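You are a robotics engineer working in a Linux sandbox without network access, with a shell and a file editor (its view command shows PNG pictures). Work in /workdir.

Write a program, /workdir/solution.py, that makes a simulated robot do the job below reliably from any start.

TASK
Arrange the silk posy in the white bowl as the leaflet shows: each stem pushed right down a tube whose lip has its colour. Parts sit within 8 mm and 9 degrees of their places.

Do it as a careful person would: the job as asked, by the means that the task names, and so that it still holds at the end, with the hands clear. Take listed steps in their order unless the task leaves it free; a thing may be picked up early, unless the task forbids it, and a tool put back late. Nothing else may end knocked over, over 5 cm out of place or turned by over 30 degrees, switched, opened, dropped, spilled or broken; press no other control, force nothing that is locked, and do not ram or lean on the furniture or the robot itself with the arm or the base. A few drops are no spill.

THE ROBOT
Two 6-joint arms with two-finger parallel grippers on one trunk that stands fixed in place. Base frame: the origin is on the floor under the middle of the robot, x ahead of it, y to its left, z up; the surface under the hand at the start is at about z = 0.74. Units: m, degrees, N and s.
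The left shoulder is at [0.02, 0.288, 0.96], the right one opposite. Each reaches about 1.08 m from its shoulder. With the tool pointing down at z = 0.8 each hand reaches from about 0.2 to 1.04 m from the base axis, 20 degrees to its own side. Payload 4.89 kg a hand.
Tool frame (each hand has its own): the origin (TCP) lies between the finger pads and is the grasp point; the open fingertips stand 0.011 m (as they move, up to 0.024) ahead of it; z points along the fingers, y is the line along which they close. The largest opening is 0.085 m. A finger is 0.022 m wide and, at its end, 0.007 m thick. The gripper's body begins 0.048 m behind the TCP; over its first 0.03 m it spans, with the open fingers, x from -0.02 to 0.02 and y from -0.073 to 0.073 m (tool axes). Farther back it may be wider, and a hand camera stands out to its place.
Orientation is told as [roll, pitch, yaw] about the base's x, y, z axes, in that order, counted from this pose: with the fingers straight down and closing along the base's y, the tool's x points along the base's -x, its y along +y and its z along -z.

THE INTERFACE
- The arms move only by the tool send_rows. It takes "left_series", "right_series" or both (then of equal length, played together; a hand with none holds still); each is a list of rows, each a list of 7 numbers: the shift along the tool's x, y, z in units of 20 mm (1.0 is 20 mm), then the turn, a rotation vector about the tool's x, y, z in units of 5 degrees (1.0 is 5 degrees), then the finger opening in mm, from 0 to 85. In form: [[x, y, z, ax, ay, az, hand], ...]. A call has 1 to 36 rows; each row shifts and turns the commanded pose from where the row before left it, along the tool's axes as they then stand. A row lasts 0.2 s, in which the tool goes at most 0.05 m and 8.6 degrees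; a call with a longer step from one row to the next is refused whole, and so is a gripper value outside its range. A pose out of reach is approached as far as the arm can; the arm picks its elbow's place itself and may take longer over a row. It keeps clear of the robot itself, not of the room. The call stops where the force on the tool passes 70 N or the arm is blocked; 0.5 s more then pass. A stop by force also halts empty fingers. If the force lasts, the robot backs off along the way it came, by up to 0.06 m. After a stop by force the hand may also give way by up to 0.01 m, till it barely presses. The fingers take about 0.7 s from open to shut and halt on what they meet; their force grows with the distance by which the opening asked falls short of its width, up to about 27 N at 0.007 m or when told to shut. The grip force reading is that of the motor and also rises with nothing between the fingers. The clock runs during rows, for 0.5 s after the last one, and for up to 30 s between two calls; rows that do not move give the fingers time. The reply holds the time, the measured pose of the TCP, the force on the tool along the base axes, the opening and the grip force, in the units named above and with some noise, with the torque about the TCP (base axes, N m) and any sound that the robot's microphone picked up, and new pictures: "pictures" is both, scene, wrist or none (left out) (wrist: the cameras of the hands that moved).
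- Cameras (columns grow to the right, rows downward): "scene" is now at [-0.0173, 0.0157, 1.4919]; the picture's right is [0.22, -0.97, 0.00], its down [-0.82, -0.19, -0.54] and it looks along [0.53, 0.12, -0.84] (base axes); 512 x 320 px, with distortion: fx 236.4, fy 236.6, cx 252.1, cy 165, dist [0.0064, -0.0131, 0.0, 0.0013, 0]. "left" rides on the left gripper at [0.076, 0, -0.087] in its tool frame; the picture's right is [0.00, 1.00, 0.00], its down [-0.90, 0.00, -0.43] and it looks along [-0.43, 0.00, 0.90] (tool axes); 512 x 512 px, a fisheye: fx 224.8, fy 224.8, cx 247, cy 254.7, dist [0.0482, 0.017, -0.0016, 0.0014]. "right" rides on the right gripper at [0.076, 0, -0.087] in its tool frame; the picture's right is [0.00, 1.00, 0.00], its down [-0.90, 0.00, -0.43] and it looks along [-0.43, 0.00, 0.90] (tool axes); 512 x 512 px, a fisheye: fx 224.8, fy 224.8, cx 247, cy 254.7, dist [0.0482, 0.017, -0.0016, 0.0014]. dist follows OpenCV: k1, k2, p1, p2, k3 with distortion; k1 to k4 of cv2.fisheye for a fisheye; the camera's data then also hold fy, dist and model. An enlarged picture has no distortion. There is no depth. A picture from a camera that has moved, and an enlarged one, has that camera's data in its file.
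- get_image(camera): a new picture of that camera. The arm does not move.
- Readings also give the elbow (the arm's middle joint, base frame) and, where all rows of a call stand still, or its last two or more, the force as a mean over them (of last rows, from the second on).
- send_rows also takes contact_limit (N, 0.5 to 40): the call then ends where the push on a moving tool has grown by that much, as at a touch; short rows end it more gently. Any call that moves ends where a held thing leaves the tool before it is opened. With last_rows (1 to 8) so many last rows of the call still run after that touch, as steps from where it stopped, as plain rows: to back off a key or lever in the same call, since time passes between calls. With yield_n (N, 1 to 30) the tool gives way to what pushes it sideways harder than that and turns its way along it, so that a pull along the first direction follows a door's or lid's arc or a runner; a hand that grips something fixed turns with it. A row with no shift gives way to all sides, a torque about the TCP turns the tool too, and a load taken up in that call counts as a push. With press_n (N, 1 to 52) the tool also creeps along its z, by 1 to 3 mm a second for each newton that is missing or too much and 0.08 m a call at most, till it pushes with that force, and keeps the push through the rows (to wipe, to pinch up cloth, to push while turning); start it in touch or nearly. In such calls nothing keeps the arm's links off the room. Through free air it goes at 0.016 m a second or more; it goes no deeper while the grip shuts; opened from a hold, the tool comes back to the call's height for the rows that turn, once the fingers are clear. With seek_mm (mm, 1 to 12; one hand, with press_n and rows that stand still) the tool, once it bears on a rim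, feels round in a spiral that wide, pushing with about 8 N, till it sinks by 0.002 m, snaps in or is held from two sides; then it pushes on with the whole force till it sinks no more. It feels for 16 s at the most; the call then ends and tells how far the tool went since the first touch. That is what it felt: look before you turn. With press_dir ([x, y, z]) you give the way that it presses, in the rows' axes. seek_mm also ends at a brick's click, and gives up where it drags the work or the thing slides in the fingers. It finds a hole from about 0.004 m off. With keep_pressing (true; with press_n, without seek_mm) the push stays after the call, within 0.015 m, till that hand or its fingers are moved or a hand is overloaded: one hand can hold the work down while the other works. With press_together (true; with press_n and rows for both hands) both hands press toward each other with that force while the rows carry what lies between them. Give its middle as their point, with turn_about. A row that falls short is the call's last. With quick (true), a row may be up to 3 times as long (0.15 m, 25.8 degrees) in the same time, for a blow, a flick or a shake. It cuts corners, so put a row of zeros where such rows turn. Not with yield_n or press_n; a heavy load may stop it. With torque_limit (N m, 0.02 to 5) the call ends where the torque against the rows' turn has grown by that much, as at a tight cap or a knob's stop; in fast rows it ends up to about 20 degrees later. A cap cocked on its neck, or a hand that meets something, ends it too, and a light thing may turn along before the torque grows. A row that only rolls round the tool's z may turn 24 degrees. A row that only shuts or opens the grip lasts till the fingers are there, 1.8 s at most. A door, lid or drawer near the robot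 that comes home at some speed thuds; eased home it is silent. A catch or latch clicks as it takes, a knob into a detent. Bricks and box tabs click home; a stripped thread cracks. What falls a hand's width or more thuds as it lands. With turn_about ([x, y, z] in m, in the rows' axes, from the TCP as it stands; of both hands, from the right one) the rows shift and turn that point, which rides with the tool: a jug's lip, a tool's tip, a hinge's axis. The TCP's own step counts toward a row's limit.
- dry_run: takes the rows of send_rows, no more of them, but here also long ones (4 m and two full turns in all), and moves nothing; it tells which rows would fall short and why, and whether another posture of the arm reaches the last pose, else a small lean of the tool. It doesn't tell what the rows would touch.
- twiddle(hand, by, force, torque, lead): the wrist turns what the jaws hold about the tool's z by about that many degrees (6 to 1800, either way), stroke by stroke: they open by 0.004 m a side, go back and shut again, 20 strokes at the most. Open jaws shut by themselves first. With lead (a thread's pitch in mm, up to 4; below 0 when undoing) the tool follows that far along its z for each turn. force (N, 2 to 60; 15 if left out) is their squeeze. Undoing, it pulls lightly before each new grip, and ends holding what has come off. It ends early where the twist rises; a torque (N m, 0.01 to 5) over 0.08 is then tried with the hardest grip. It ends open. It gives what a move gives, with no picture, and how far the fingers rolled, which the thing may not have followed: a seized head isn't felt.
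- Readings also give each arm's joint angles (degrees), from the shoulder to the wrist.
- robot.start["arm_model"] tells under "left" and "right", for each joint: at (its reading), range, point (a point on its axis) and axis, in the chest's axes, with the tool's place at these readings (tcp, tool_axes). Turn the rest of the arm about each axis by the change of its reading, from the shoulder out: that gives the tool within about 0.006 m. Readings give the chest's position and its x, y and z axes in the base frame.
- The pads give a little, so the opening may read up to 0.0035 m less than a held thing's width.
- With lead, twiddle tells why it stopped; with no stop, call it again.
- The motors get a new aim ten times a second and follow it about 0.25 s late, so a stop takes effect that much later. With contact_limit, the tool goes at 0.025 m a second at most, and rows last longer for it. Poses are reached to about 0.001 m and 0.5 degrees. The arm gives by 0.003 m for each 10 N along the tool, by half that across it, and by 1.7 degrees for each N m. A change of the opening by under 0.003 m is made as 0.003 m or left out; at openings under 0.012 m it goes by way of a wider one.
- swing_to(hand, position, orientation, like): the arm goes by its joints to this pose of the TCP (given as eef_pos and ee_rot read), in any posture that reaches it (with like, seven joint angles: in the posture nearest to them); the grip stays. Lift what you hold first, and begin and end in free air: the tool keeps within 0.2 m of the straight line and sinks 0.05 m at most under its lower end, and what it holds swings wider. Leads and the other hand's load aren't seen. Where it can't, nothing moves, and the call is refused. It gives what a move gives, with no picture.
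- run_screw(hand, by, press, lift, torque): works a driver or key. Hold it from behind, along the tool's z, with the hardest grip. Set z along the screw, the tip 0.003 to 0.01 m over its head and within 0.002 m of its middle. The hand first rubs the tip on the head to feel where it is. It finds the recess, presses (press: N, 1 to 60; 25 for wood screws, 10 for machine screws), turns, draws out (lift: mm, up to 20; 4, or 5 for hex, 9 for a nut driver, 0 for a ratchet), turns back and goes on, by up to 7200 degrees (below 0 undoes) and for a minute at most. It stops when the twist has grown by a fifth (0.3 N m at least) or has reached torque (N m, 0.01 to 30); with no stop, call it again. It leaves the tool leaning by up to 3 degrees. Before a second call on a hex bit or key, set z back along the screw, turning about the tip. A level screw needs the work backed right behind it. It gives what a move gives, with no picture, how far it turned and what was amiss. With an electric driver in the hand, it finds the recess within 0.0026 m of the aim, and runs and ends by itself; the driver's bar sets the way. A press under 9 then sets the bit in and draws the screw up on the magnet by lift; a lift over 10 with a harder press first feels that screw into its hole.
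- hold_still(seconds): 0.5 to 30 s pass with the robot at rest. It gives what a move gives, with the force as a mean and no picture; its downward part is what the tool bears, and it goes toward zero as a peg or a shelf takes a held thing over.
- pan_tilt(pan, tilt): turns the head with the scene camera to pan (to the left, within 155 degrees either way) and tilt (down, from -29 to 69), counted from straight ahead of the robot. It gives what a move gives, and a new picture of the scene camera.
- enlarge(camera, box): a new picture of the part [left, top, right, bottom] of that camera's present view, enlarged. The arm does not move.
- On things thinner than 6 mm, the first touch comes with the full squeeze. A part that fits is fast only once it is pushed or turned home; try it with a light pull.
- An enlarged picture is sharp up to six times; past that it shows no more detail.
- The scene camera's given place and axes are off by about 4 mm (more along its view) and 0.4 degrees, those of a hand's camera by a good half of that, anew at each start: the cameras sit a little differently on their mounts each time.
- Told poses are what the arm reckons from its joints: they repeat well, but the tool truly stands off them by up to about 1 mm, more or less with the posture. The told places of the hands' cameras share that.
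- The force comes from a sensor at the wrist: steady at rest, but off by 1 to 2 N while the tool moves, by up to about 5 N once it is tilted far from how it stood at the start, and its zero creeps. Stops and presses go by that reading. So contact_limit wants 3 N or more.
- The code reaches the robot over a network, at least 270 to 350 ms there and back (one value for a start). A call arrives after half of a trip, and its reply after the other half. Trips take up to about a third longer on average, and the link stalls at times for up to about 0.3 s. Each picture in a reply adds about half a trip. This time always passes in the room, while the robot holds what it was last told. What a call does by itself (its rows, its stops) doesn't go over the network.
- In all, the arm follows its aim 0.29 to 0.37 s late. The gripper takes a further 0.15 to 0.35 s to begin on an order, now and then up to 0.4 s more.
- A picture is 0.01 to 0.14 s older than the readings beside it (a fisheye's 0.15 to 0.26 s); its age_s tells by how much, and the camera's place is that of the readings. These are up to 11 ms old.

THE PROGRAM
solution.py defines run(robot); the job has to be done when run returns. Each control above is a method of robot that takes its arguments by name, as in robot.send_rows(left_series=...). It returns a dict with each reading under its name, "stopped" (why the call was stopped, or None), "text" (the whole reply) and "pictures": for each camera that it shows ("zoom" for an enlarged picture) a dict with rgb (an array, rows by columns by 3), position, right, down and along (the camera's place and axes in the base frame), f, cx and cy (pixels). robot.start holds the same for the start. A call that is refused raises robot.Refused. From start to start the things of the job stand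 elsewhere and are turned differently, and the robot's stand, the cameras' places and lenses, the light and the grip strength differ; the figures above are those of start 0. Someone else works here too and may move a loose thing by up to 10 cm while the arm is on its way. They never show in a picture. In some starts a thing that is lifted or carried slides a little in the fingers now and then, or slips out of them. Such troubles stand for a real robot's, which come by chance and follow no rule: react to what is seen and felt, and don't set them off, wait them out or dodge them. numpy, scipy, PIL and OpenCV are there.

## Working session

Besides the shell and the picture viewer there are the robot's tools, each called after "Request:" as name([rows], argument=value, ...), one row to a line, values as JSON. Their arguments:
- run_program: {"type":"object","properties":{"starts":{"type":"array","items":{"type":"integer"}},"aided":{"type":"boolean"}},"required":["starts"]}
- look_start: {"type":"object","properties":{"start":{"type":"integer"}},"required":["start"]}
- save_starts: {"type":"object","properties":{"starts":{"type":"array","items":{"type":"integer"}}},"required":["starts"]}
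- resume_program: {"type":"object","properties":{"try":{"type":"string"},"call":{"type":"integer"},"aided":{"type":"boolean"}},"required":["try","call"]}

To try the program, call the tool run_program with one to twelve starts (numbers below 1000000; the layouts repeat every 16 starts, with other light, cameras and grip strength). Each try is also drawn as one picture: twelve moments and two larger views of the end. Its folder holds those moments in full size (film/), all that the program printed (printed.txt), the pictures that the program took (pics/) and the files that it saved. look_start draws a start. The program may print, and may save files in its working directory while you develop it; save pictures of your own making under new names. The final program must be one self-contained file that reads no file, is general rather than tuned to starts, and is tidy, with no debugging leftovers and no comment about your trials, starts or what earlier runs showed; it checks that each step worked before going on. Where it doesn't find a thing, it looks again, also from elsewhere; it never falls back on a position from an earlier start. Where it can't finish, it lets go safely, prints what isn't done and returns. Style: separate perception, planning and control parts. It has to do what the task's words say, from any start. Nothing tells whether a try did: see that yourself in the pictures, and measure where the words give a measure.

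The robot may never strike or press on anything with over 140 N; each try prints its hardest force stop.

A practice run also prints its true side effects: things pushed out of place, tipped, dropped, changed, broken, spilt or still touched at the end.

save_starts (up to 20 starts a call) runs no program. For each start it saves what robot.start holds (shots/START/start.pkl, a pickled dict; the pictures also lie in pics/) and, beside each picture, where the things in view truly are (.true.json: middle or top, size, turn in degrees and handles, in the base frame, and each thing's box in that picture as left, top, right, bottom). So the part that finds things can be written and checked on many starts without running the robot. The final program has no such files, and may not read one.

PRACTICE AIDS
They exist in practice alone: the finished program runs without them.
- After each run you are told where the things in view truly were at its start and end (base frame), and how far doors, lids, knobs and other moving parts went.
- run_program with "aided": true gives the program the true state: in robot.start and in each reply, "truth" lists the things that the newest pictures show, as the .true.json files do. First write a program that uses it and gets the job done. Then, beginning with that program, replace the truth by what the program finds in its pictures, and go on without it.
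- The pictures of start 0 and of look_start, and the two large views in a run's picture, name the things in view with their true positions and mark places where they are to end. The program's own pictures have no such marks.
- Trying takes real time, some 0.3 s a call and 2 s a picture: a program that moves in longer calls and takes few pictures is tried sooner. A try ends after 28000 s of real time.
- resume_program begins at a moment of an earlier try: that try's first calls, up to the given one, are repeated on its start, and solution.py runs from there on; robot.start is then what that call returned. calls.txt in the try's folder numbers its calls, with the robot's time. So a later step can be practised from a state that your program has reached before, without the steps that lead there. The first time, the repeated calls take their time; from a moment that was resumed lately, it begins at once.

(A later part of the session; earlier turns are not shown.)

```bash
cd /workdir; cat src/a_common.py; cat src/c_planning.py
```

```text
"""Arranges the silk posy in the white bowl, in the order of the leaflet.

Perception finds the bowl, the blocks, the leaflet and the stems in pictures of
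the two hand cameras. Planning chooses grips, a hand-over and paths that keep
clear of all these. Control moves the arms and checks every step.

Lengths are in metres and angles in degrees, in the robot's base frame.
"""
from contextlib import contextmanager, suppress
from dataclasses import dataclass, field, replace
from functools import cache
from itertools import cycle, product

import cv2
import numpy as np
from scipy import ndimage
from scipy.optimize import least_squares
from scipy.spatial.transform import Rotation

# =============================================================================
# Geometry, and the shapes of the things
# =============================================================================

X, Y, UP = np.eye(3)
TABLE = 0.74
RANDOM = np.random.default_rng(0)


def length(v):
    return np.linalg.norm(v, axis=-1)


def dot(a, b):
    return np.sum(a * b, axis=-1)


def unit(v):
    v = np.asarray(v, float)
    return v / np.maximum(length(v), 1e-9)[..., None]


def heading(degrees):
    """The level unit vector at that bearing."""
    a = np.radians(degrees)
    return np.stack([np.cos(a), np.sin(a), np.zeros_like(a)], -1)


def turn(axis, degrees):
    return Rotation.from_rotvec(unit(axis) * np.radians(degrees)).as_matrix()


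def frame(z, x):
    """The rotation with the given z axis whose x axis is nearest to x."""
    z = unit(z)
    y = unit(np.cross(z, x))
    return np.stack(np.broadcast_arrays(np.cross(y, z), y, z), -1)


def angle_between(a, b):
    return np.degrees(np.arccos(np.clip(dot(unit(a), unit(b)), -1, 1)))


def grid(*ranges):
    """All combinations of the given values, along the last axis."""
    return np.stack(np.meshgrid(*ranges, indexing="ij"), -1)


def pose(axes, place):
    """A pose is a 4 by 4 matrix. Most functions here also take whole stacks of them."""
    result = np.zeros(np.broadcast_shapes(np.shape(axes)[:-2], np.shape(place)[:-1]) + (4, 4))
    result[..., :3, :3], result[..., :3, 3], result[..., 3, 3] = axes, place, 1
    return result


def carried(poses, points):
    """Points that are given in the poses' own axes, in the base frame."""
    return points @ np.swapaxes(poses[..., :3, :3], -1, -2) + poses[..., None, :3, 3]


def within(poses, points):
    """Points of the base frame, in the poses' own axes."""
    return (points - poses[..., None, :3, 3]) @ poses[..., :3, :3]


def shifted(poses, shift):
    return pose(poses[..., :3, :3], poses[..., :3, 3] + shift)


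def backed(poses, distance):
    """The tool's poses drawn back along its fingers."""
    return shifted(poses, -distance * poses[..., :3, 2])


def tilt(poses):
    return angle_between(poses[..., :3, 2], -UP)


def box_distance(points, low, high):
    outside = np.maximum(low - points, points - high)
    return length(np.maximum(outside, 0)) + np.minimum(outside.max(-1), 0)


def hand_boxes(gap):
    """The lowest and highest corners of boxes round the hand's parts, in the tool's axes."""
    h = gap * 500
    finger = np.array([[[-11, h, 18.5], [11, h + 7, 24.5]],
                       [[-11, h, -12.5], [11, h + 11.5, 18.5]],
                       [[-15, h - 1, -31], [15, h + 30, -11.5]]])
    body = [[[-22, -h - 45, -48], [22, h + 45, -31]],
            [[-24, -73, -95], [24, 73, -48]],
            [[-42, -42, -135], [42, 42, -90]],
            [[30, -20, -125], [100, 20, -75]],
            [[-61, -21, -126], [-28, 21, -75]]]
    return np.concatenate([finger, np.sort(finger * [1, -1, 1], 1), body]) / 1000


@dataclass(frozen=True)
class Kind:
    """A kind of stem. Places along it count from the tip of its stick."""
    name: str
    count: int
    length: float
    bare: float      # length of the bare stick
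    head: float      # place of the middle of the head
    width: float     # of the head
    colour: str      # of the head
    lip: str         # colour of the lips of its tubes
    ring: tuple      # those lips in the bowl: radius, height, outward lean, bearing
    slant: float     # between the stem and the fingers that put it in


LEAF = Kind("leaf sprig", 4, 0.122, 0.063, 0.095, 0.036, "green", "lime", (0.062, 0.8118, 36, 0), 64)
LAVENDER = Kind("lavender stem", 4, 0.119, 0.068, 0.095, 0.015, "purple", "purple", (0.0714, 0.8117, 36, 45), 38)
CREAM = Kind("cream rose", 4, 0.125, 0.083, 0.111, 0.040, "cream", "cream", (0.0447, 0.8154, 24, 45), 28)
PINK = Kind("pink rose", 4, 0.145, 0.103, 0.131, 0.040, "pink", "pink", (0.026, 0.8169, 15.5, 0), 20)
RED = Kind("red rose", 1, 0.162, 0.118, 0.147, 0.044, "red", "red", (0.0, 0.8179, 0, 0), 12)
KINDS = (LEAF, LAVENDER, CREAM, PINK, RED)  # in the order of the leaflet
TUBES = [(kind, 90 * i) for kind in KINDS for i in range(kind.count)]

STICK_RADIUS = 0.0023
TUBE_DEPTH = 0.030
LIP_RADIUS, LIP_HEIGHT = 0.0076, 0.0045
BOWL_RADIUS, BOWL_RIM = 0.081, 0.791
BLOCK_HALF, BLOCK_TOP, HOLE_BOTTOM = 0.091, 0.7745, 0.748
LEAFLET_WIDTH, LEAFLET_TOP = 0.427, 1.005
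LEAFLET_FACE = unit([-0.866, 0, 0.5])  # the normal of its slanted front, in its own axes


@dataclass(eq=False)
class Stem:
    kind: Kind
    tip: np.ndarray
    axis: np.ndarray  # from the tip to the head
    score: float = 1.0

    def at(self, place):
        return self.tip + np.multiply.outer(place, self.axis)

    @property
    def head(self):
        return self.at(self.kind.head)

    @property
    def ends(self):
        return self.at(np.array([0, self.kind.length]))

    @property
    def is_upright(self):
        return self.axis[2] > 0.9

    def moved(self, by):
        """The stem after the motion that a pose stands for."""
        return replace(self, tip=carried(by, self.tip[None])[0], axis=by[:3, :3] @ self.axis)

    def spheres(self):
        """Centres and radii of spheres that fill the stem's shape."""
        kind = self.kind
        if kind is LEAF:
            head = [(0.070, 0.007), (0.082, 0.014), (0.095, 0.018), (0.106, 0.017)]
        elif kind is LAVENDER:
            head = [(place, 0.0078) for place in np.linspace(0.077, 0.112, 6)]
        else:
            head = [(kind.bare + 0.004, 0.004), (kind.bare + 0.011, 0.008), (kind.head - 0.002, kind.width / 2)]
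        places, radii = np.array([(place, STICK_RADIUS) for place in np.arange(0.002, kind.bare, 0.004)] + head).T
        return self.at(places), radii


def spheres_of(stems):
    parts = [stem.spheres() for stem in stems] + [(np.zeros((0, 3)), np.zeros(0))]
    return tuple(np.concatenate(part) for part in zip(*parts))


@dataclass
class Placed:
    """Where a thing stands on the table, and how it is turned."""
    x: float
    y: float
    yaw: float

    @property
    def centre(self):
        return np.array([self.x, self.y, TABLE])

    def local(self, points):
        return (points - self.centre) @ turn(UP, self.yaw)


class Bowl(Placed):
    def tube(self, index):
        """The middle of the top of a tube's lip, and the tube's upward axis."""
        kind, step = TUBES[index]
        radius, height, lean, bearing = kind.ring
        out, lean = heading(self.yaw + bearing + step), np.radians(lean)
        return self.centre + out * radius + UP * (height - TABLE), out * np.sin(lean) + UP * np.cos(lean)

    def lips(self):
        return np.array([top - axis * LIP_HEIGHT / 2 for top, axis in map(self.tube, range(len(TUBES)))])

    def seated(self, index):
        """The stem as it stands when it is right down that tube."""
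        lip, axis = self.tube(index)
        return Stem(TUBES[index][0], lip - axis * TUBE_DEPTH, axis)


@dataclass
class Scene:
    """All that is known about the table."""
    bowl: Bowl = None
    leaflet: Placed = None  # the middle of its lower front edge
    blocks: list = field(default_factory=list)
    loose: list = field(default_factory=list)  # stems that are not yet in the bowl
    filled: set = field(default_factory=set)   # tubes that hold their stem
    table: np.ndarray = None                   # the cells of the table top
    clutter: np.ndarray = None                 # places where other things stand on it
    given_up: set = field(default_factory=set)  # kinds whose tubes cannot all be filled

    def posy(self, tubes=()):
        """The stems in the bowl, once those tubes are filled as well."""
        return [self.bowl.seated(index) for index in sorted(self.filled.union(tubes))]

    def is_at_block(self, point, margin):
        return any(np.abs(block.local(point)[:2]).max() < BLOCK_HALF + margin for block in self.blocks)

    def free_tubes(self, kind):
        return [index for index, tube in enumerate(TUBES) if tube[0] is kind and index not in self.filled]

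    def next_kind(self):
        return next((kind for kind in KINDS if self.free_tubes(kind) and kind not in self.given_up), None)


# =============================================================================
# Planning
# =============================================================================

CAMERA_PLACE = np.array([0.076, 0, -0.087])  # in the tool's axes
CAMERA_AXES = frame([-0.43, 0, 0.9], Y)
CAMERA_SIGHT = unit([-0.12, 0, 1])           # where it sees well past the fingers
FINGERTIP = 0.0245                           # ahead of the tool's origin, with the hand shut
APPROACH = 0.07                              # from so far back the hand comes straight on
LIFT = 0.16                                  # so far it carries a stem straight off
PUSH = 0.06                                  # so far it pushes a stem that it cannot get round
WIDE = 0.085                                 # the largest opening
RELEASE = 0.014                              # by so much the fingers open to let go
HOVER = 0.014                                # of the tip over the lip, before it goes in
AWKWARD = 6.5                                # the cost of a grip that is better avoided
ROLLS = np.arange(0, 360, 10)


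class Kinematics:
    """The joint angles and the links of one arm, for poses of its tool."""

    def __init__(self, model, chest):
        moving = [0, 1, 3, 4, 5, 6]
        points, axes = np.array(model["point"])[moving], np.array(model["axis"])[moving]
        self.readings, self.limits = np.array(model["at"])[moving], np.array(model["range"])[moving]
        tool = pose(np.array(model["tool_axes"]).T, model["tcp"] + chest)
        points, fingers, side = points + chest, tool[:3, 2], axes[1]
        self.base = points[0]
        self.upper, self.fore = length(np.cross(np.diff(points[1:4], axis=0), side))
        self.hand = (tool[:3, 3] - points[4]) @ fingers
        wrist = tool[:3, 3] - self.hand * fingers
        self.link, self.offset = length(wrist - points[4]), (wrist - self.base) @ side
        self.signs = np.sign(dot(axes, np.array([UP, side, side, side, np.cross(fingers, side), fingers])))
        self.zero = self.solve(tool)[0]
        self.failures = []  # poses that have led to trouble

    def solve(self, poses):
        """The arm's angles, and the places of its elbow, the end of its forearm and its wrist joints."""
        x, y, z, place = np.moveaxis(poses[..., :3, :], -1, 0)
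        wrist = place - self.hand * z - self.base
        bearing = (np.arctan2(wrist[..., 1], wrist[..., 0])
                   - np.arcsin(np.clip(self.offset / length(wrist[..., :2]), -1, 1)))
        out = heading(np.degrees(bearing))
        side = np.cross(UP, out)
        link = unit(np.cross(z, side))
        end = wrist - self.link * link - self.offset * side
        cosine = (dot(end, end) - self.upper ** 2 - self.fore ** 2) / (2 * self.upper * self.fore)
        bend = np.arccos(np.clip(cosine, -1, 1))
        lean = (np.arctan2(dot(end, out), end[..., 2])
                - np.arctan2(self.fore * np.sin(bend), self.upper + self.fore * np.cos(bend)))
        angles = [bearing, lean, bend, np.pi / 2 - np.arctan2(link[..., 2], dot(link, out)) - lean - bend,
                  np.arcsin(np.clip(dot(z, side), -1, 1)), np.arctan2(dot(y, link), -dot(x, link))]
        elbow = self.upper * (out * np.sin(lean)[..., None] + UP * np.cos(lean)[..., None])
        return np.degrees(np.stack(angles, -1)), self.base + np.stack([elbow, end, end + self.offset * side, wrist], -2)

    def joints(self, poses):
        joints = self.readings + self.signs * (self.solve(poses)[0] - self.zero)
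        joints[..., 5] = (joints[..., 5] + 180) % 360 - 180
        return joints

    def slack(self, poses):
        """By about how many degrees the arm keeps off its limits and its singular postures."""
        angles, places = self.solve(poses)
        joints = self.joints(poses)
        return np.min([np.minimum(joints - self.limits[:, 0], self.limits[:, 1] - joints).min(-1) - 4,
                       angles[..., 1] + 46, angles[..., 2] - 14, 157 - angles[..., 2], 68 - np.abs(angles[..., 4]),
                       400 * (length((places[..., 3, :] - self.base)[..., :2]) - 0.18)], 0)

    def strain(self, poses):
        """The cost of a pose for the arm. Poses like those that have led to trouble cost more."""
        slack = self.slack(poses)
        cost = np.where(slack > 0, ramp(slack, 15, 0) ** 2 + (tilt(poses) / 45) ** 2, np.inf)
        for failure in self.failures:
            apart = length(np.swapaxes(poses - failure, -1, -2))
            cost = cost + 1.5 * ramp(apart[..., 3], 0.04, 0) * ramp(apart[..., :3].max(-1), 0.8, 0)
        return cost

    def spheres(self, poses):
        """Spheres round the links, from the shoulder to the hand."""
        elbow, end, link, wrist = np.moveaxis(self.solve(poses)[1], -2, 0)
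        centres = [self.base + (elbow - self.base) * share + link - end for share in np.linspace(0, 1, 6)]
        centres += [elbow + (end - elbow) * share for share in np.linspace(0, 1, 6)] + [link, wrist]
        centres += [backed(poses, distance)[..., :3, 3] for distance in (0.19, 0.15)]
        return np.stack(centres, -2), np.array([0.1] + [0.075] * 6 + [0.06] * 7 + [0.05] * 2)

    def between(self, start, goal, stride=0.04):
        """Poses on a straight way, with the last joint turning evenly inside its range."""
        first, last = self.joints(np.array([start, goal]))[:, 5]
        count = int(length(goal[:3, 3] - start[:3, 3]) / stride) + 1
        while True:
            share = np.linspace(0, 1, count + 1)
            blend = start + (goal - start) * share[:, None, None]
            poses = pose(frame(blend[:, :3, 2], X + 0.3 * UP), blend[:, :3, 3])
            roll = self.signs[5] * (first + (last - first) * share - self.joints(poses)[:, 5])
            poses = poses @ pose(turn(UP, roll[:, None]), np.zeros(3))
            steps = np.linalg.inv(poses[:-1]) @ poses[1:]
            largest = np.degrees(Rotation.from_matrix(steps[:, :3, :3]).magnitude().max())
            if largest < 8 or count > 90:
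                return poses
            count = int(count * largest / 8) + 1

    def along(self, corners):
        """Poses on the way through those corners."""
< truncated lines 354-624 >
...p.zeros(3), X)
    holds, gaps, costs = zip(*grip_choices(kind))
    poses = np.linalg.inv(frame_of(stem)) @ np.vstack([tool_poses(held, stem) for held in holds])
    return poses, np.repeat(gaps, len(ROLLS)), np.repeat(costs, len(ROLLS))


def near_edge(scene, points):
    """How near each point is to the edge of the table, from 0 to 1."""
    return ramp(CELL * ndimage.distance_transform_edt(scene.table)[cell_of(points)], 0.07, 0)


def cost_of_coming(arm, poses, gap, fixed, loose):
    """The cost of all that the arm comes near to as it comes on to those poses."""
    firm, soft = fixed.room_for_arm(arm, poses, gap, APPROACH), loose.room_for_hand(poses, gap, APPROACH)
    cost = crowding(firm, 0.0005, 0.0035) + 800 * np.maximum(0.003 - soft, 0)
    return np.where(arm.kinematics.slack(backed(poses, APPROACH)) > 0, cost, np.inf)


def cost_of_leaving(grip, steps, fixed, loose):
    """The cost of all that the hand and the stem rub against as they leave in those steps."""
    centres, radii = grip.stem.spheres()
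    shifts = steps[:, None] * grip.away
    poses, total = shifted(grip.pose, shifts), 0
    for obstacles, weight in ((fixed, 2500), (loose, 1200)):
        for room in (obstacles.room_for_spheres(centres + shifts[:, None], radii),
                     obstacles.room_for_hand(poses, grip.gap)):
            total += weight * max(min(room[0], 0.003) - room.min() - 0.0005, 0)
    return total + (np.inf if grip.arm.kinematics.slack(poses[-1]) < -2 else 0)


def best_of(grips, steps, fixed, loose):
    """The grip that costs least with its way out, or None."""
    index, cost = cheapest(np.array([grip.cost for grip in grips]),
                           lambda part: [cost_of_leaving(grips[i], steps, fixed, loose) for i in part], 1)
    return None if index is None else replace(grips[index], cost=cost)


def plan_lift(arm, stem, fixed, loose):
    """The best way to take hold of a stem and to lift it, so that it stays over the table; or None."""
    poses, gaps, costs = grip_table(stem.kind)
    poses = frame_of(stem) @ poses
    lowest = (poses[:, 2, 3] + FINGERTIP * poses[:, 2, 2] - 0.011 * np.abs(poses[:, 2, 0])
              - (gaps / 2 + 0.007) * np.abs(poses[:, 2, 1]))
    keep = (tilt(poses) < 55) & (lowest > TABLE + 0.0005)
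    poses, gaps = poses[keep], gaps[keep]
    costs = costs[keep] + arm.kinematics.strain(poses) + (tilt(poses) / 45) ** 2

    def surcharge(part):
        result = np.zeros(len(part))
        for gap in set(gaps[part]):
            result[gaps[part] == gap] = cost_of_coming(arm, poses[part][gaps[part] == gap], gap, fixed, loose)
        return result

    index, cost = cheapest(costs, surcharge)
    if index is None:
        return None
    ways = np.array([stem.axis] if stem.is_upright else [UP] + [
        unit(UP + slope * heading(bearing)) for slope in (0.45, 1.1) for bearing in range(0, 360, 30)])
    risks = near_edge(fixed.scene, stem.head + LIFT * ways)
    costs = cost + angle_between(ways, ways[0]) / 40 + 1.5 * (risks - risks.min())
    grips = [Grip(arm, stem, poses[index], gaps[index], *choice) for choice in zip(costs, ways)]
    return best_of(grips, np.append(np.arange(0, 0.03, 0.003), np.linspace(0.03, LIFT, 12)), fixed, loose)


def plan_push(arm, stem, fixed, loose):
    """The best way for the shut fingers to come down beyond a stem's head and to push it along, or None."""
    choices = grid(np.arange(-30, 31, 10), np.arange(-45, 46, 15), [0, 0.007, -0.007], [1, -1])
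    veer, lean, aside, side = choices.reshape(-1, 4).T
    ways, end, gap = turn(UP, veer[:, None]) @ unit(stem.axis * [-1, -1, 0]), stem.ends[1], 0.004
    fingertips = end - UP * min(0.008, end[2] - TABLE - 0.006) - 0.018 * ways + aside[:, None] * np.cross(UP, ways)
    poses = backed(pose(turn(ways, lean[:, None]) @ frame(-UP, side[:, None] * ways), fingertips), FINGERTIP)
    centres, radii = stem.spheres()
    freed = fixed.room_for_spheres(centres + PUSH * ways[:, None], radii, table=False)
    costs = (AWKWARD + np.abs(veer) / 40 + 150 * np.abs(aside) + 2 * ramp(freed, 0.03, 0)
             + arm.kinematics.strain(poses) + 10 * near_edge(fixed.scene, stem.head + PUSH * ways) ** 2
             + cost_of_coming(arm, poses, gap, fixed, loose))
    grips = [Grip(arm, stem, start, gap, cost, way, True) for start, cost, way in zip(poses, costs, ways)]
    return best_of(grips, np.linspace(0, PUSH, 13), fixed, loose)


def cost_of(grip):
    return grip.cost if grip else np.inf


def plan_grip(arm, stem, scene, neighbours, tubes=()):
    """The best grip of a loose stem among its neighbours, once those tubes are filled too; or None.
    As a last resort the hand may brush past the posy."""
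    posy, standing, mate = scene.posy(tubes), [other for other in neighbours if other.is_upright], parked_mate(arm)
    fixed, loose = Obstacles(scene, posy + standing, mate), Obstacles(scene, neighbours, solid=False)
    grip = plan_lift(arm, stem, fixed, loose)
    if cost_of(grip) > AWKWARD and not stem.is_upright:
        grip = min(grip, plan_push(arm, stem, fixed, loose), key=cost_of)
    if cost_of(grip) > 3 * AWKWARD:
        fixed, loose = Obstacles(scene, standing, mate), Obstacles(scene, posy + neighbours, solid=False)
        if brushing := plan_lift(arm, stem, fixed, loose):
            grip = min(grip, replace(brushing, cost=brushing.cost + AWKWARD), key=cost_of)
    return grip


def plan_job(arms, scene):
    """The grip of the stem that is to be taken next, or None. That is one of the kind whose turn it
    is, unless another one has to be put in a safer place or out of the way first."""
    def best_grip(stem, alone=False, tubes=()):
        neighbours = [] if alone else [other for other in scene.loose if other is not stem]
        grips = [grip for arm in arms if (grip := plan_grip(arm, stem, scene, neighbours, tubes))]
        for grip in grips:
            keeps_it = kind is LEAF or is_ready(stem.moved(np.linalg.inv(grip.pose)))
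            grip.cost += 3 * (stem.kind is kind and (grip.arm if keeps_it else grip.arm.mate) not in able)
        return min(grips, key=lambda grip: grip.cost + length(stem.head - grip.arm.kinematics.base), default=None)

    def may_roll_off(stem):
        either_side = stem.head + np.outer([0.012, -0.012], np.cross(UP, stem.axis))
        return scene.table[cell_of(either_side)].sum() == 1 and cost_of(best_grip(stem)) < AWKWARD

    def gets_shut_in(stem):
        if length(stem.at(np.linspace(0, stem.kind.length, 5))[:, :2] - scene.bowl.centre[:2]).min() > 0.19:
            return False
        later = cost_of(best_grip(stem, True, scene.free_tubes(kind)))
        return later > AWKWARD - 2 and later > cost_of(best_grip(stem, True)) + 1.5

    def apart(a, b):
        return length(a.spheres()[0][:, None] - b.spheres()[0]).min()

    def first_grip(wanted):
        best = min(map(best_grip, wanted), key=cost_of, default=None)
        if cost_of(best) > AWKWARD:
            hemmed = [stem for stem in wanted if cost_of(best_grip(stem, True)) < cost_of(best) - 2]
            for stem, other in sorted(product(hemmed, scene.loose), key=lambda pair: apart(*pair)):
                is_in_the_way = other not in wanted and apart(stem, other) < 0.1
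                if is_in_the_way and cost_of(grip := best_grip(other)) < cost_of(best) - 2:
                    return grip
        return best

    kind = scene.next_kind()
    able = [arm for arm in arms if plan_insertion(arm, setting_hold(kind), scene)]
    for is_wanted in (may_roll_off, gets_shut_in, lambda stem: stem.kind is kind):
        if grip := first_grip([stem for stem in scene.loose if is_wanted(stem)]):
            return grip
    return None


# ----- handing over, putting in and putting down -----------------------------

def over_bowl(start, ends, scene):
    """The share of each straight way from which a stem could fall on to the bowl."""
    return ramp(length((np.linspace(start, ends, 8) - scene.bowl.centre)[..., :2]), 0.2, 0.1).mean(0)


def plan_meeting(holder, scene):
    """Poses in which the holder shows its stem and the other hand looks at it from the side, or None.
    From there that hand can take the head, if the stem is to be handed over."""
    helper, held, kind = holder.mate, holder.held, holder.held.kind
    side = np.sign((holder if is_by_head(held) else helper).kinematics.base[1])
    view = hold(kind, kind.head - 0.06, 90, 0.02) if is_by_head(held) else head_hold(kind, 38)
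    now, choices, costs = held.moved(holder.pose).head, [], []
    places = product((0.44, 0.52), np.arange(-0.18, 0.5, 0.06), (0.91, 0.97, 1.03))
    for (x, y, z), lean, quarter in product(places, (35, 50), (90, -90)):
        head, axis = np.array([x, y, z]), turn(X, -side * lean) @ UP
        stem = Stem(kind, head - axis * kind.head, axis)
        poses = [tool_poses(held, stem), backed(tool_poses(view, stem, ROLLS + quarter), 0.09)]
        if not is_ready(held):
            poses += [backed(poses[0], 0.09), tool_poses(setting_hold(kind), stem, ROLLS + quarter)]
        choices.append(np.stack(poses, 1))
        risk = ramp(length(stem.at(0.06)[:2] - scene.bowl.centre[:2]), 0.24, 0.12) + 2 * over_bowl(now, head, scene)
        far = ramp(max(length(head - arm.kinematics.base) for arm in (holder, helper)), 0.85, 1.05)
        costs.append(np.full(len(ROLLS), 2 * length(head - now) + 5 * z - 3 * x + 3 * risk + 2 * far))
    choices, costs, arms = np.vstack(choices), np.concatenate(costs), [holder, helper] * 2
    for arm, poses in zip(arms, np.swapaxes(choices, 0, 1)):
        costs += arm.kinematics.strain(poses) * 2 / choices.shape[1]
    obstacles = Obstacles(scene, scene.posy() + scene.loose)
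    centres, radii = held.spheres()

    def between_arms(choice):
        """The room that the helper has beside the holder's links, and the holder beside the parked helper."""
        links = Obstacles(scene, body=[holder.kinematics.spheres(pose) for pose in choice[::2]], solid=False)
        return min(links.room_for_arm(helper, choice[1::2], WIDE).min(),
                   Obstacles(scene, body=body_of(holder, choice[0]), solid=False).room_for_arm(helper, choice[1], WIDE),
                   parked.room_for_arm(holder, choice[0], holder.gap))

    def surcharge(part):
        rooms = [obstacles.room_for_arm(arm, poses, WIDE) for arm, poses in zip(arms, np.swapaxes(choices[part], 0, 1))]
        rooms.append(obstacles.room_for_spheres(carried(choices[part, 0], centres), radii))
        apart = np.array([between_arms(choice) for choice in choices[part]])
        return crowding(np.min(rooms, 0), 0.015, 0.04) + crowding(apart, 0.008, 0.025)

    parked = Obstacles(scene, body=parked_mate(holder), solid=False)
    index, _ = cheapest(costs, surcharge, 20)
    return None if index is None else choices[index, :2]


def plan_take(giver, scene):
    """The other hand's grip on the head of the stem that the giver holds by the stick, or None."""
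    taker, stem = giver.mate, giver.held.moved(giver.pose)
    kind, gap = stem.kind, stem.kind.width + 0.022
    poses = tool_poses(setting_hold(kind), stem)
    costs = (taker.kinematics.strain(poses) + taker.kinematics.strain(backed(poses, APPROACH))
             + (angle_between(poses[:, :3, 1], taker.pose[:3, 1]) / 30) ** 2)
    obstacles = Obstacles(scene, scene.posy() + scene.loose, body_of(giver, giver.pose))

    def surcharge(part):
        rooms = [obstacles.room_for_arm(taker, poses[part], opening, APPROACH) for opening in (gap, kind.width)]
        return crowding(np.min(rooms, 0), 0.001, 0.006)

    index, _ = cheapest(costs, surcharge)
    return None if index is None else Grip(taker, stem, poses[index], gap)


def plan_insertion(arm, held, scene):
    """A free tube for a stem that is held like that, and the tool's roll about it there; or None.
    The tubes that are farthest from the other arm come first."""
    kind = held.kind
    obstacles, rolls, options = Obstacles(scene, scene.posy() + scene.loose, parked_mate(arm)), np.arange(0, 360, 5), []
    for tube in scene.free_tubes(kind):
        seated = scene.bowl.seated(tube)
        poses = tool_poses(held, seated, rolls)
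        above = shifted(poses, seated.axis * (TUBE_DEPTH + HOVER))
        ends = [poses, above, shifted(above, UP * 0.04), backed(poses, APPROACH)]
        room = np.minimum(obstacles.room_for_arm(arm, poses, width_held(held) + RELEASE, APPROACH),
                          obstacles.room_for_arm(arm, above, width_held(held)))
        wraps = np.ptp([arm.kinematics.joints(end)[:, 5] for end in ends], axis=0) > 90
        lip = scene.bowl.tube(tube)[0]
        sight = np.linspace(lip, carried(above, CAMERA_PLACE[None])[:, 0], 25, axis=1)[:, 4:]
        blind = obstacles.room_for_spheres(sight, np.zeros(1)) < 0.002
        costs = (np.max([arm.kinematics.strain(end) for end in ends], 0) + crowding(room, 0.001, 0.008)
                 + blind - 12 * length(lip - arm.mate.kinematics.base))
        options += [(cost, tube, roll) for cost, roll in zip(costs[~wraps], rolls[~wraps]) if np.isfinite(cost)]
    return min(options)[1:] if options else None


def plan_put_down(arm, scene):
    """A pose in which the held stem lies at a free place of the table, or None."""
    held, kind = arm.held, arm.held.kind
    inside = ndimage.binary_erosion(scene.table, iterations=12)
    heads = np.repeat(CELLS[::8, ::8][inside[::8, ::8]], 12, 0) + UP * kind.width / 2
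    rise = (kind.width / 2 - STICK_RADIUS) / kind.head
    axes = unit(heading(np.arange(len(heads)) * 30.0) + UP * rise)
    line = heads[:, None] - axes[:, None] * np.linspace(0, kind.head, 5)[:, None]
    now = held.moved(arm.pose).head
    costs = (3 * length(heads - now) + 3 * ramp(np.abs(heads[:, 1]), 0.3, 0.5) + 6 * over_bowl(now, heads, scene)
             + crowding(length(line - scene.bowl.centre).min(1), 0.17, 0.24)
             + np.where(inside[cell_of(line)].all(1), 0, np.inf))
    obstacles, chosen = Obstacles(scene, scene.posy(range(len(TUBES))) + scene.loose, parked_mate(arm)), {}

    def surcharge(part):
        total = crowding(obstacles.room_for_spheres(line[part], np.zeros(1), table=False), 0.03, 0.07)
        for i, index in enumerate(part):
            if np.isfinite(total[i]):
                poses = tool_poses(held, Stem(kind, line[index, -1], axes[index]))
                poses = poses[tilt(poses) < tilt(poses).min() + 12]
                fingertips = carried(poses, hand_points(arm.gap + RELEASE))[..., 2].min(1)
                poses = shifted(poses, UP * np.maximum(TABLE + 0.004 - fingertips, 0.003)[:, None])
                cost = (arm.kinematics.strain(poses) + arm.kinematics.strain(shifted(poses, UP * APPROACH))
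                        + crowding(obstacles.room_for_arm(arm, poses, arm.gap + RELEASE, APPROACH), 0.002, 0.004))
                total[i] += cost.min()
                chosen[index] = poses[cost.argmin()]
        return total

    return chosen.get(cheapest(costs, surcharge)[0])
```

```bash
cd /workdir; sed -n 100,385p src/c_planning.py
```

```text
            if largest < 8 or count > 90:
                return poses
            count = int(count * largest / 8) + 1

    def along(self, corners):
        """Poses on the way through those corners."""
        return np.vstack([self.between(start, goal, 0.025) for start, goal in zip(corners, corners[1:])])


@cache
def hand_points(gap):
    """Points all over the outside of the hand, in the tool's axes."""
    points = []
    for low, high in hand_boxes(gap):
        counts = np.ceil((high - low) / (0.011 if high[2] > 0 else 0.027)).astype(int) + 1
        box = grid(*map(np.linspace, low, high, counts)).reshape(-1, 3)
        points.append(box[box_distance(box, low, high) > -1e-6])
    return np.vstack(points)


def clearance(centres, radii, gap, approach):
    """The least distance from the hand, and the space it comes through, to spheres in the tool's axes."""
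    return np.min([(box_distance(centres, low - approach * UP, high) - radii).min(-1, initial=1)
                   for low, high in hand_boxes(gap)], 0)


def body_of(arm, tool):
    """Spheres that fill an arm and its hand, with the tool at that pose."""
    points = carried(tool, hand_points(arm.gap))
    return [arm.kinematics.spheres(tool), (points, np.full(len(points), 0.004))]


def parked_mate(arm):
    return body_of(arm.mate, arm.mate.rest)


class Obstacles:
    """The fixed things of a scene, together with some stems and the body of the other arm."""

    def __init__(self, scene, stems=(), body=(), solid=True):
        self.scene, self.solid = scene, solid
        parts = [spheres_of(stems), *body]
        if solid and scene.bowl:
            parts.append((scene.bowl.lips(), np.full(len(TUBES), 0.007)))
        if solid and scene.clutter is not None:
            parts.append((scene.clutter + 0.04 * UP, np.full(len(scene.clutter), 0.03)))
        self.centres, self.radii = (np.concatenate(part) for part in zip(*parts))

    def solid_distance(self, points, table=True):
        if not self.solid:
            return np.ones(points.shape[:-1])
        scene, height = self.scene, points[..., 2]
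        distances = [np.maximum(points[..., 0] - 0.15, height - 0.88)] + [height - TABLE] * table
        for block in scene.blocks:
            top = np.array([BLOCK_HALF, BLOCK_HALF, BLOCK_TOP - TABLE])
            distances.append(box_distance(block.local(points), -top, top))
        if scene.leaflet:
            local = scene.leaflet.local(points)
            beside = np.abs(local[..., 1]) - LEAFLET_WIDTH / 2
            distances.append(np.max([local @ LEAFLET_FACE, beside, height - LEAFLET_TOP], 0))
        if scene.bowl:
            radius = length((points - scene.bowl.centre)[..., :2])
            flare = np.interp(height, [TABLE, 0.755, 0.775, BOWL_RIM], [0.058, 0.072, 0.08, BOWL_RADIUS])
            distances.append(np.maximum(radius - flare, height - 0.808))
        return np.min(distances, 0)

    def near(self, points, reach):
        low, high = points.reshape(-1, 3).min(0), points.reshape(-1, 3).max(0)
        keep = box_distance(self.centres, low, high) < reach + self.radii
        return self.centres[keep], self.radii[keep]

    def room_for_spheres(self, centres, radii, table=True):
        """The least distance from each set of spheres to the obstacles."""
        others, sizes = self.near(centres, 0.07 + radii.max())
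        apart = (length(centres[..., None, :] - others) - sizes).min(-1, initial=1)
        return (np.minimum(self.solid_distance(centres, table), apart) - radii).min(-1)

    def room_for_hand(self, poses, gap, approach=0.0):
        """The least distance from the hand to the obstacles, also while it comes on from behind."""
        points = carried(poses, hand_points(gap))
        centres, radii = self.near(points, 0.03 + approach)
        return np.minimum(self.solid_distance(points).min(-1), clearance(within(poses, centres), radii, gap, approach))

    def room_for_arm(self, arm, poses, gap, approach=0.0):
        """The same for the whole arm, and for the hand beside its own shoulder."""
        rooms = [self.room_for_hand(poses, gap, approach)]
        for each in (backed(poses, distance) for distance in {0.0, approach}):
            centres, radii = arm.kinematics.spheres(each)
            rooms.append(self.room_for_spheres(centres[..., 2:, :], radii[2:]) - 0.005)
            rooms.append(clearance(within(each, centres[..., :4, :]), radii[:4], gap, 0))
        return np.min(rooms, 0)


def crowding(room, least, enough):
    """The cost of a clearance: nothing where it is enough, 4 at the least that will do."""
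    return np.where(room >= least, 4 * ramp(room, enough, least) ** 2, np.inf)


def cheapest(costs, surcharge, batch=100):
    """The index and the cost of the best choice. Surcharges are dear to compute, so they are asked
    for only while they can still matter."""
    order, best = np.argsort(costs), (None, np.inf)
    for start in range(0, np.isfinite(costs).sum(), batch):
        part = order[start:start + batch]
        if costs[part[0]] >= best[1]:
            break
        totals = costs[part] + surcharge(part)
        if totals.min() < best[1]:
            best = part[totals.argmin()], totals.min()
    return best


# ----- ways and viewpoints ---------------------------------------------------

def plan_ways(arm, goal, obstacles):
    """The free ways to the goal, each a list of its corners, the best first. The last ones begin
    with a step that unfolds a cramped arm."""
    def room(poses):
        result = obstacles.room_for_arm(arm, poses, arm.gap)
        if arm.held:
            centres, radii = arm.held.spheres()
            result = np.minimum(result, obstacles.room_for_spheres(carried(poses, centres), radii))
        return result

    @cache
    def surcharge(index):
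        poses = arm.kinematics.along([arm.pose] + ways[index])
        if arm.kinematics.slack(poses).min() < min(0, slack_at_ends - 1):
            return np.inf
        return crowding(room(poses).min(), min(0.008, room_at_ends - 0.003), room_at_ends - 0.002)

    ends = np.array([arm.pose, goal])
    room_at_ends, slack_at_ends = min(room(ends).min(), 0.03), arm.kinematics.slack(ends).min()
    straight, ways = arm.kinematics.along(ends), [[goal]]
    for height, pull, shares in product((0.93, 0.99, 1.05, 1.11, 1.18), (0, 0.12), product((0, 0.3), (0.7, 1))):
        corners = straight[np.round(np.array(shares) * (len(straight) - 1)).astype(int)]
        inward = unit((arm.rest - corners)[:, :3, 3] * [1, 1, 0])
        corners = shifted(corners, UP * np.maximum(height - corners[:, 2:3, 3], 0) + pull * inward)
        ways.append([corner for corner in corners if length((ends - corner)[:, :3, 3]).min() > 0.005] + [goal])
    lengths = [length(np.diff(np.array([arm.pose] + way)[:, :3, 3], axis=0)).sum() + 0.1 * len(way) for way in ways]
    upright = pose(frame(-UP, arm.pose[:3, 0]), arm.pose[:3, 3])
    outward = shifted(arm.pose, 0.05 * unit(arm.pose[:3, 3] - arm.kinematics.base))
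    ways = [first + way for first in ([], [upright], [outward]) for way in ways]
    costs = np.add.outer([0, 10, 10], 2 * np.array(lengths)).ravel()
    while (index := cheapest(costs, lambda part: surcharge(part[0]), 1)[0]) is not None:
        costs[index] = np.inf
        yield ways[index]


def plan_viewpoint(arm, target, sight, obstacles, after, distances=(0.23, 0.28, 0.34)):
    """A pose from which the arm's camera looks at the target in that direction, or None."""
    axes = frame(sight, heading(ROLLS[::2])) @ frame(CAMERA_SIGHT, X).T
    poses = np.vstack([pose(axes, target - sight * distance - axes @ CAMERA_PLACE) for distance in distances])
    roll = np.abs(arm.kinematics.joints(poses)[:, 5] - arm.kinematics.joints(after)[5])
    costs = arm.kinematics.strain(poses) + roll / 150 + np.repeat(distances, len(axes)) * 15
    index, _ = cheapest(costs, lambda part: crowding(obstacles.room_for_arm(arm, poses[part], WIDE), 0.02, 0.04), 20)
    return None if index is None else poses[index]


def plan_looks(arm, stem, obstacles):
    """Up to three viewpoints that show a loose stem well, from different sides."""
    line = stem.at(np.linspace(0, stem.kind.length, 8))
    target, lean = line.mean(0), 0.75 if abs(stem.axis[2]) > 0.9 else 0.5
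    sights = [-UP] + [unit(lean * heading(bearing) - UP) for bearing in range(0, 360, 45)]
    rays = line[:, None] - np.array(sights)[:, None, None] * np.arange(0.012, 0.2, 0.008)[:, None]
    seen = (obstacles.room_for_spheres(rays, np.zeros(1)) > 0).mean(1)
    across = unit(np.cross(sights, stem.axis))
    merit, looks = seen + 0.01 * np.cross(sights, stem.axis)[:, 2] ** 2, []
    while len(looks) < 3 and merit.max() > 0.02:
        index = merit.argmax()
        look = plan_viewpoint(arm, target, sights[index], obstacles, looks[-1] if looks else arm.pose)
        merit[index] = 0
        if look is not None:
            looks.append(look)
            merit = np.minimum(merit, seen * (0.1 + angle_between(across, across[index]) / 60))
    return looks


def plan_round(arm, scene):
    """Viewpoints that together show all of the posy."""
    obstacles, looks = Obstacles(scene, scene.posy() + scene.loose, parked_mate(arm)), []
    for sight in [-UP] + [unit(0.5 * heading(bearing) - UP) for bearing in (0, 90, 180, 270)]:
        look = plan_viewpoint(arm, scene.bowl.centre + 0.14 * UP, sight, obstacles, looks[-1] if looks else arm.pose)
        looks += [] if look is None else [look]
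    return looks


# ----- gripping a stem -------------------------------------------------------

@dataclass
class Grip:
    """How a hand is to take a stem."""
    arm: object
    stem: Stem
    pose: np.ndarray
    gap: float               # the opening with which it comes
    cost: float = 0.0
    away: np.ndarray = None  # the direction in which it leaves
    pushes: bool = False     # it does not lift the stem, but pushes it along


def hold(kind, place, slant, depth, aside=0.0):
    """A stem in the tool's axes: the fingers hold it at that place, at that depth and at that angle."""
    to_tip = X * np.sin(np.radians(slant)) + UP * np.cos(np.radians(slant))
    return Stem(kind, UP * depth + Y * aside + to_tip * place, -to_tip)


def head_hold(kind, slant):
    return hold(kind, kind.head, slant, 0.01)


def setting_hold(kind, depth=0.021):
    """The hold for putting a stem in. A flower is held by its head, which leaves room for its
    neighbours. The blades of a leaf sprig give no firm hold, so that is held by its stick."""
    return hold(kind, 0.048, kind.slant, depth) if kind is LEAF else head_hold(kind, kind.slant)


def place_held(held):
    """The place along a held stem that lies between the fingertips."""
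    return (0.012 * UP - held.tip) @ held.axis


def is_by_head(held):
    return place_held(held) > held.kind.bare


def is_ready(held):
    """Whether a stem can be put in as it is held."""
    if held.kind is LEAF:
        return 0.044 < place_held(held) < LEAF.bare and angle_between(held.axis, setting_hold(LEAF).axis) < 15
    return is_by_head(held)


def is_of_use(held):
    """Whether a stem can be put in as it is held, or at least be handed over."""
    return is_ready(held) or (held.kind is not LEAF and held.axis[2] < 0.5)


def width_held(held):
    return held.kind.width if is_by_head(held) else 2 * STICK_RADIUS


def frame_of(stem):
    return pose(frame(stem.axis, np.cross(stem.axis, UP + 0.001 * X)), stem.tip)


def tool_poses(held, stem, rolls=ROLLS):
    """The poses of the tool, rolled about the stem, in which what it holds lies where the stem does."""
    rolled = frame_of(stem) @ pose(turn(UP, rolls[:, None]), np.zeros(3))
    return rolled @ np.linalg.inv(pose(frame(held.axis, Y), held.tip))


def grip_choices(kind):
    """All holds of a kind of stem, each with its opening and its cost."""
    for slant, spare in product((12, 20, 28, 38, 50, 60, 72, 82, 98, -20, -38, -60, -82, -98), (0.02, 0.009)):
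        cost = abs(slant - kind.slant) / 12 + 1.5 * (spare < 0.02) + 3.5 * (kind is LEAF)
        yield head_hold(kind, slant), kind.width + spare, cost
    for depth, gap in product((0.013, 0.016, 0.0185, 0.0205, 0.022), (0.02, 0.014, 0.01)):
        cost = ((depth - 0.013) / 0.008) ** 2 + ((0.02 - gap) / 0.008) ** 2 + 3 * (depth > 0.021)
        if kind is LEAF and depth > 0.018:
            yield setting_hold(kind, depth), gap, cost - 0.4
        places = np.arange(kind.bare - 0.013, 0.008, -0.01)
        for place, slant in product(places, (58, 70, 82, 94, 106, -58, -70, -82, -94, -106)):
            if (kind.head - place) * np.sin(np.radians(abs(slant))) > kind.width / 2 + 0.012:
                in_the_way = abs(slant) < 80 and not (slant == 70 and kind.head - place > 0.058)
                handy = ((place - kind.head + 0.06) / 0.025) ** 2 + 0.4 * (slant < 0) + 2.5 * in_the_way
                total = cost + (3 + 0.3 * handy if kind is LEAF else handy)
                for aside in (0, 0.0015, -0.0015) if gap == 0.01 and abs(slant) == 82 else (0,):
                    yield hold(kind, place, slant, depth, aside), gap, total + 1000 * abs(aside)
    for place, slant in product((0.025, 0.045), (128, 140, -128, -140)):
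        yield hold(kind, place, slant, 0.013), 0.02, 3.5


@cache
def grip_table(kind):
    """The tool's poses in a stem's own axes for all holds and rolls, with their openings and costs."""
    stem = Stem(kind, np.zeros(3), X)
    holds, gaps, costs = zip(*grip_choices(kind))
    poses = np.linalg.inv(frame_of(stem)) @ np.vstack([tool_poses(held, stem) for held in holds])
    return poses, np.repeat(gaps, len(ROLLS)), np.repeat(costs, len(ROLLS))


def near_edge(scene, points):
    """How near each point is to the edge of the table, from 0 to 1."""
    return ramp(CELL * ndimage.distance_transform_edt(scene.table)[cell_of(points)], 0.07, 0)
```

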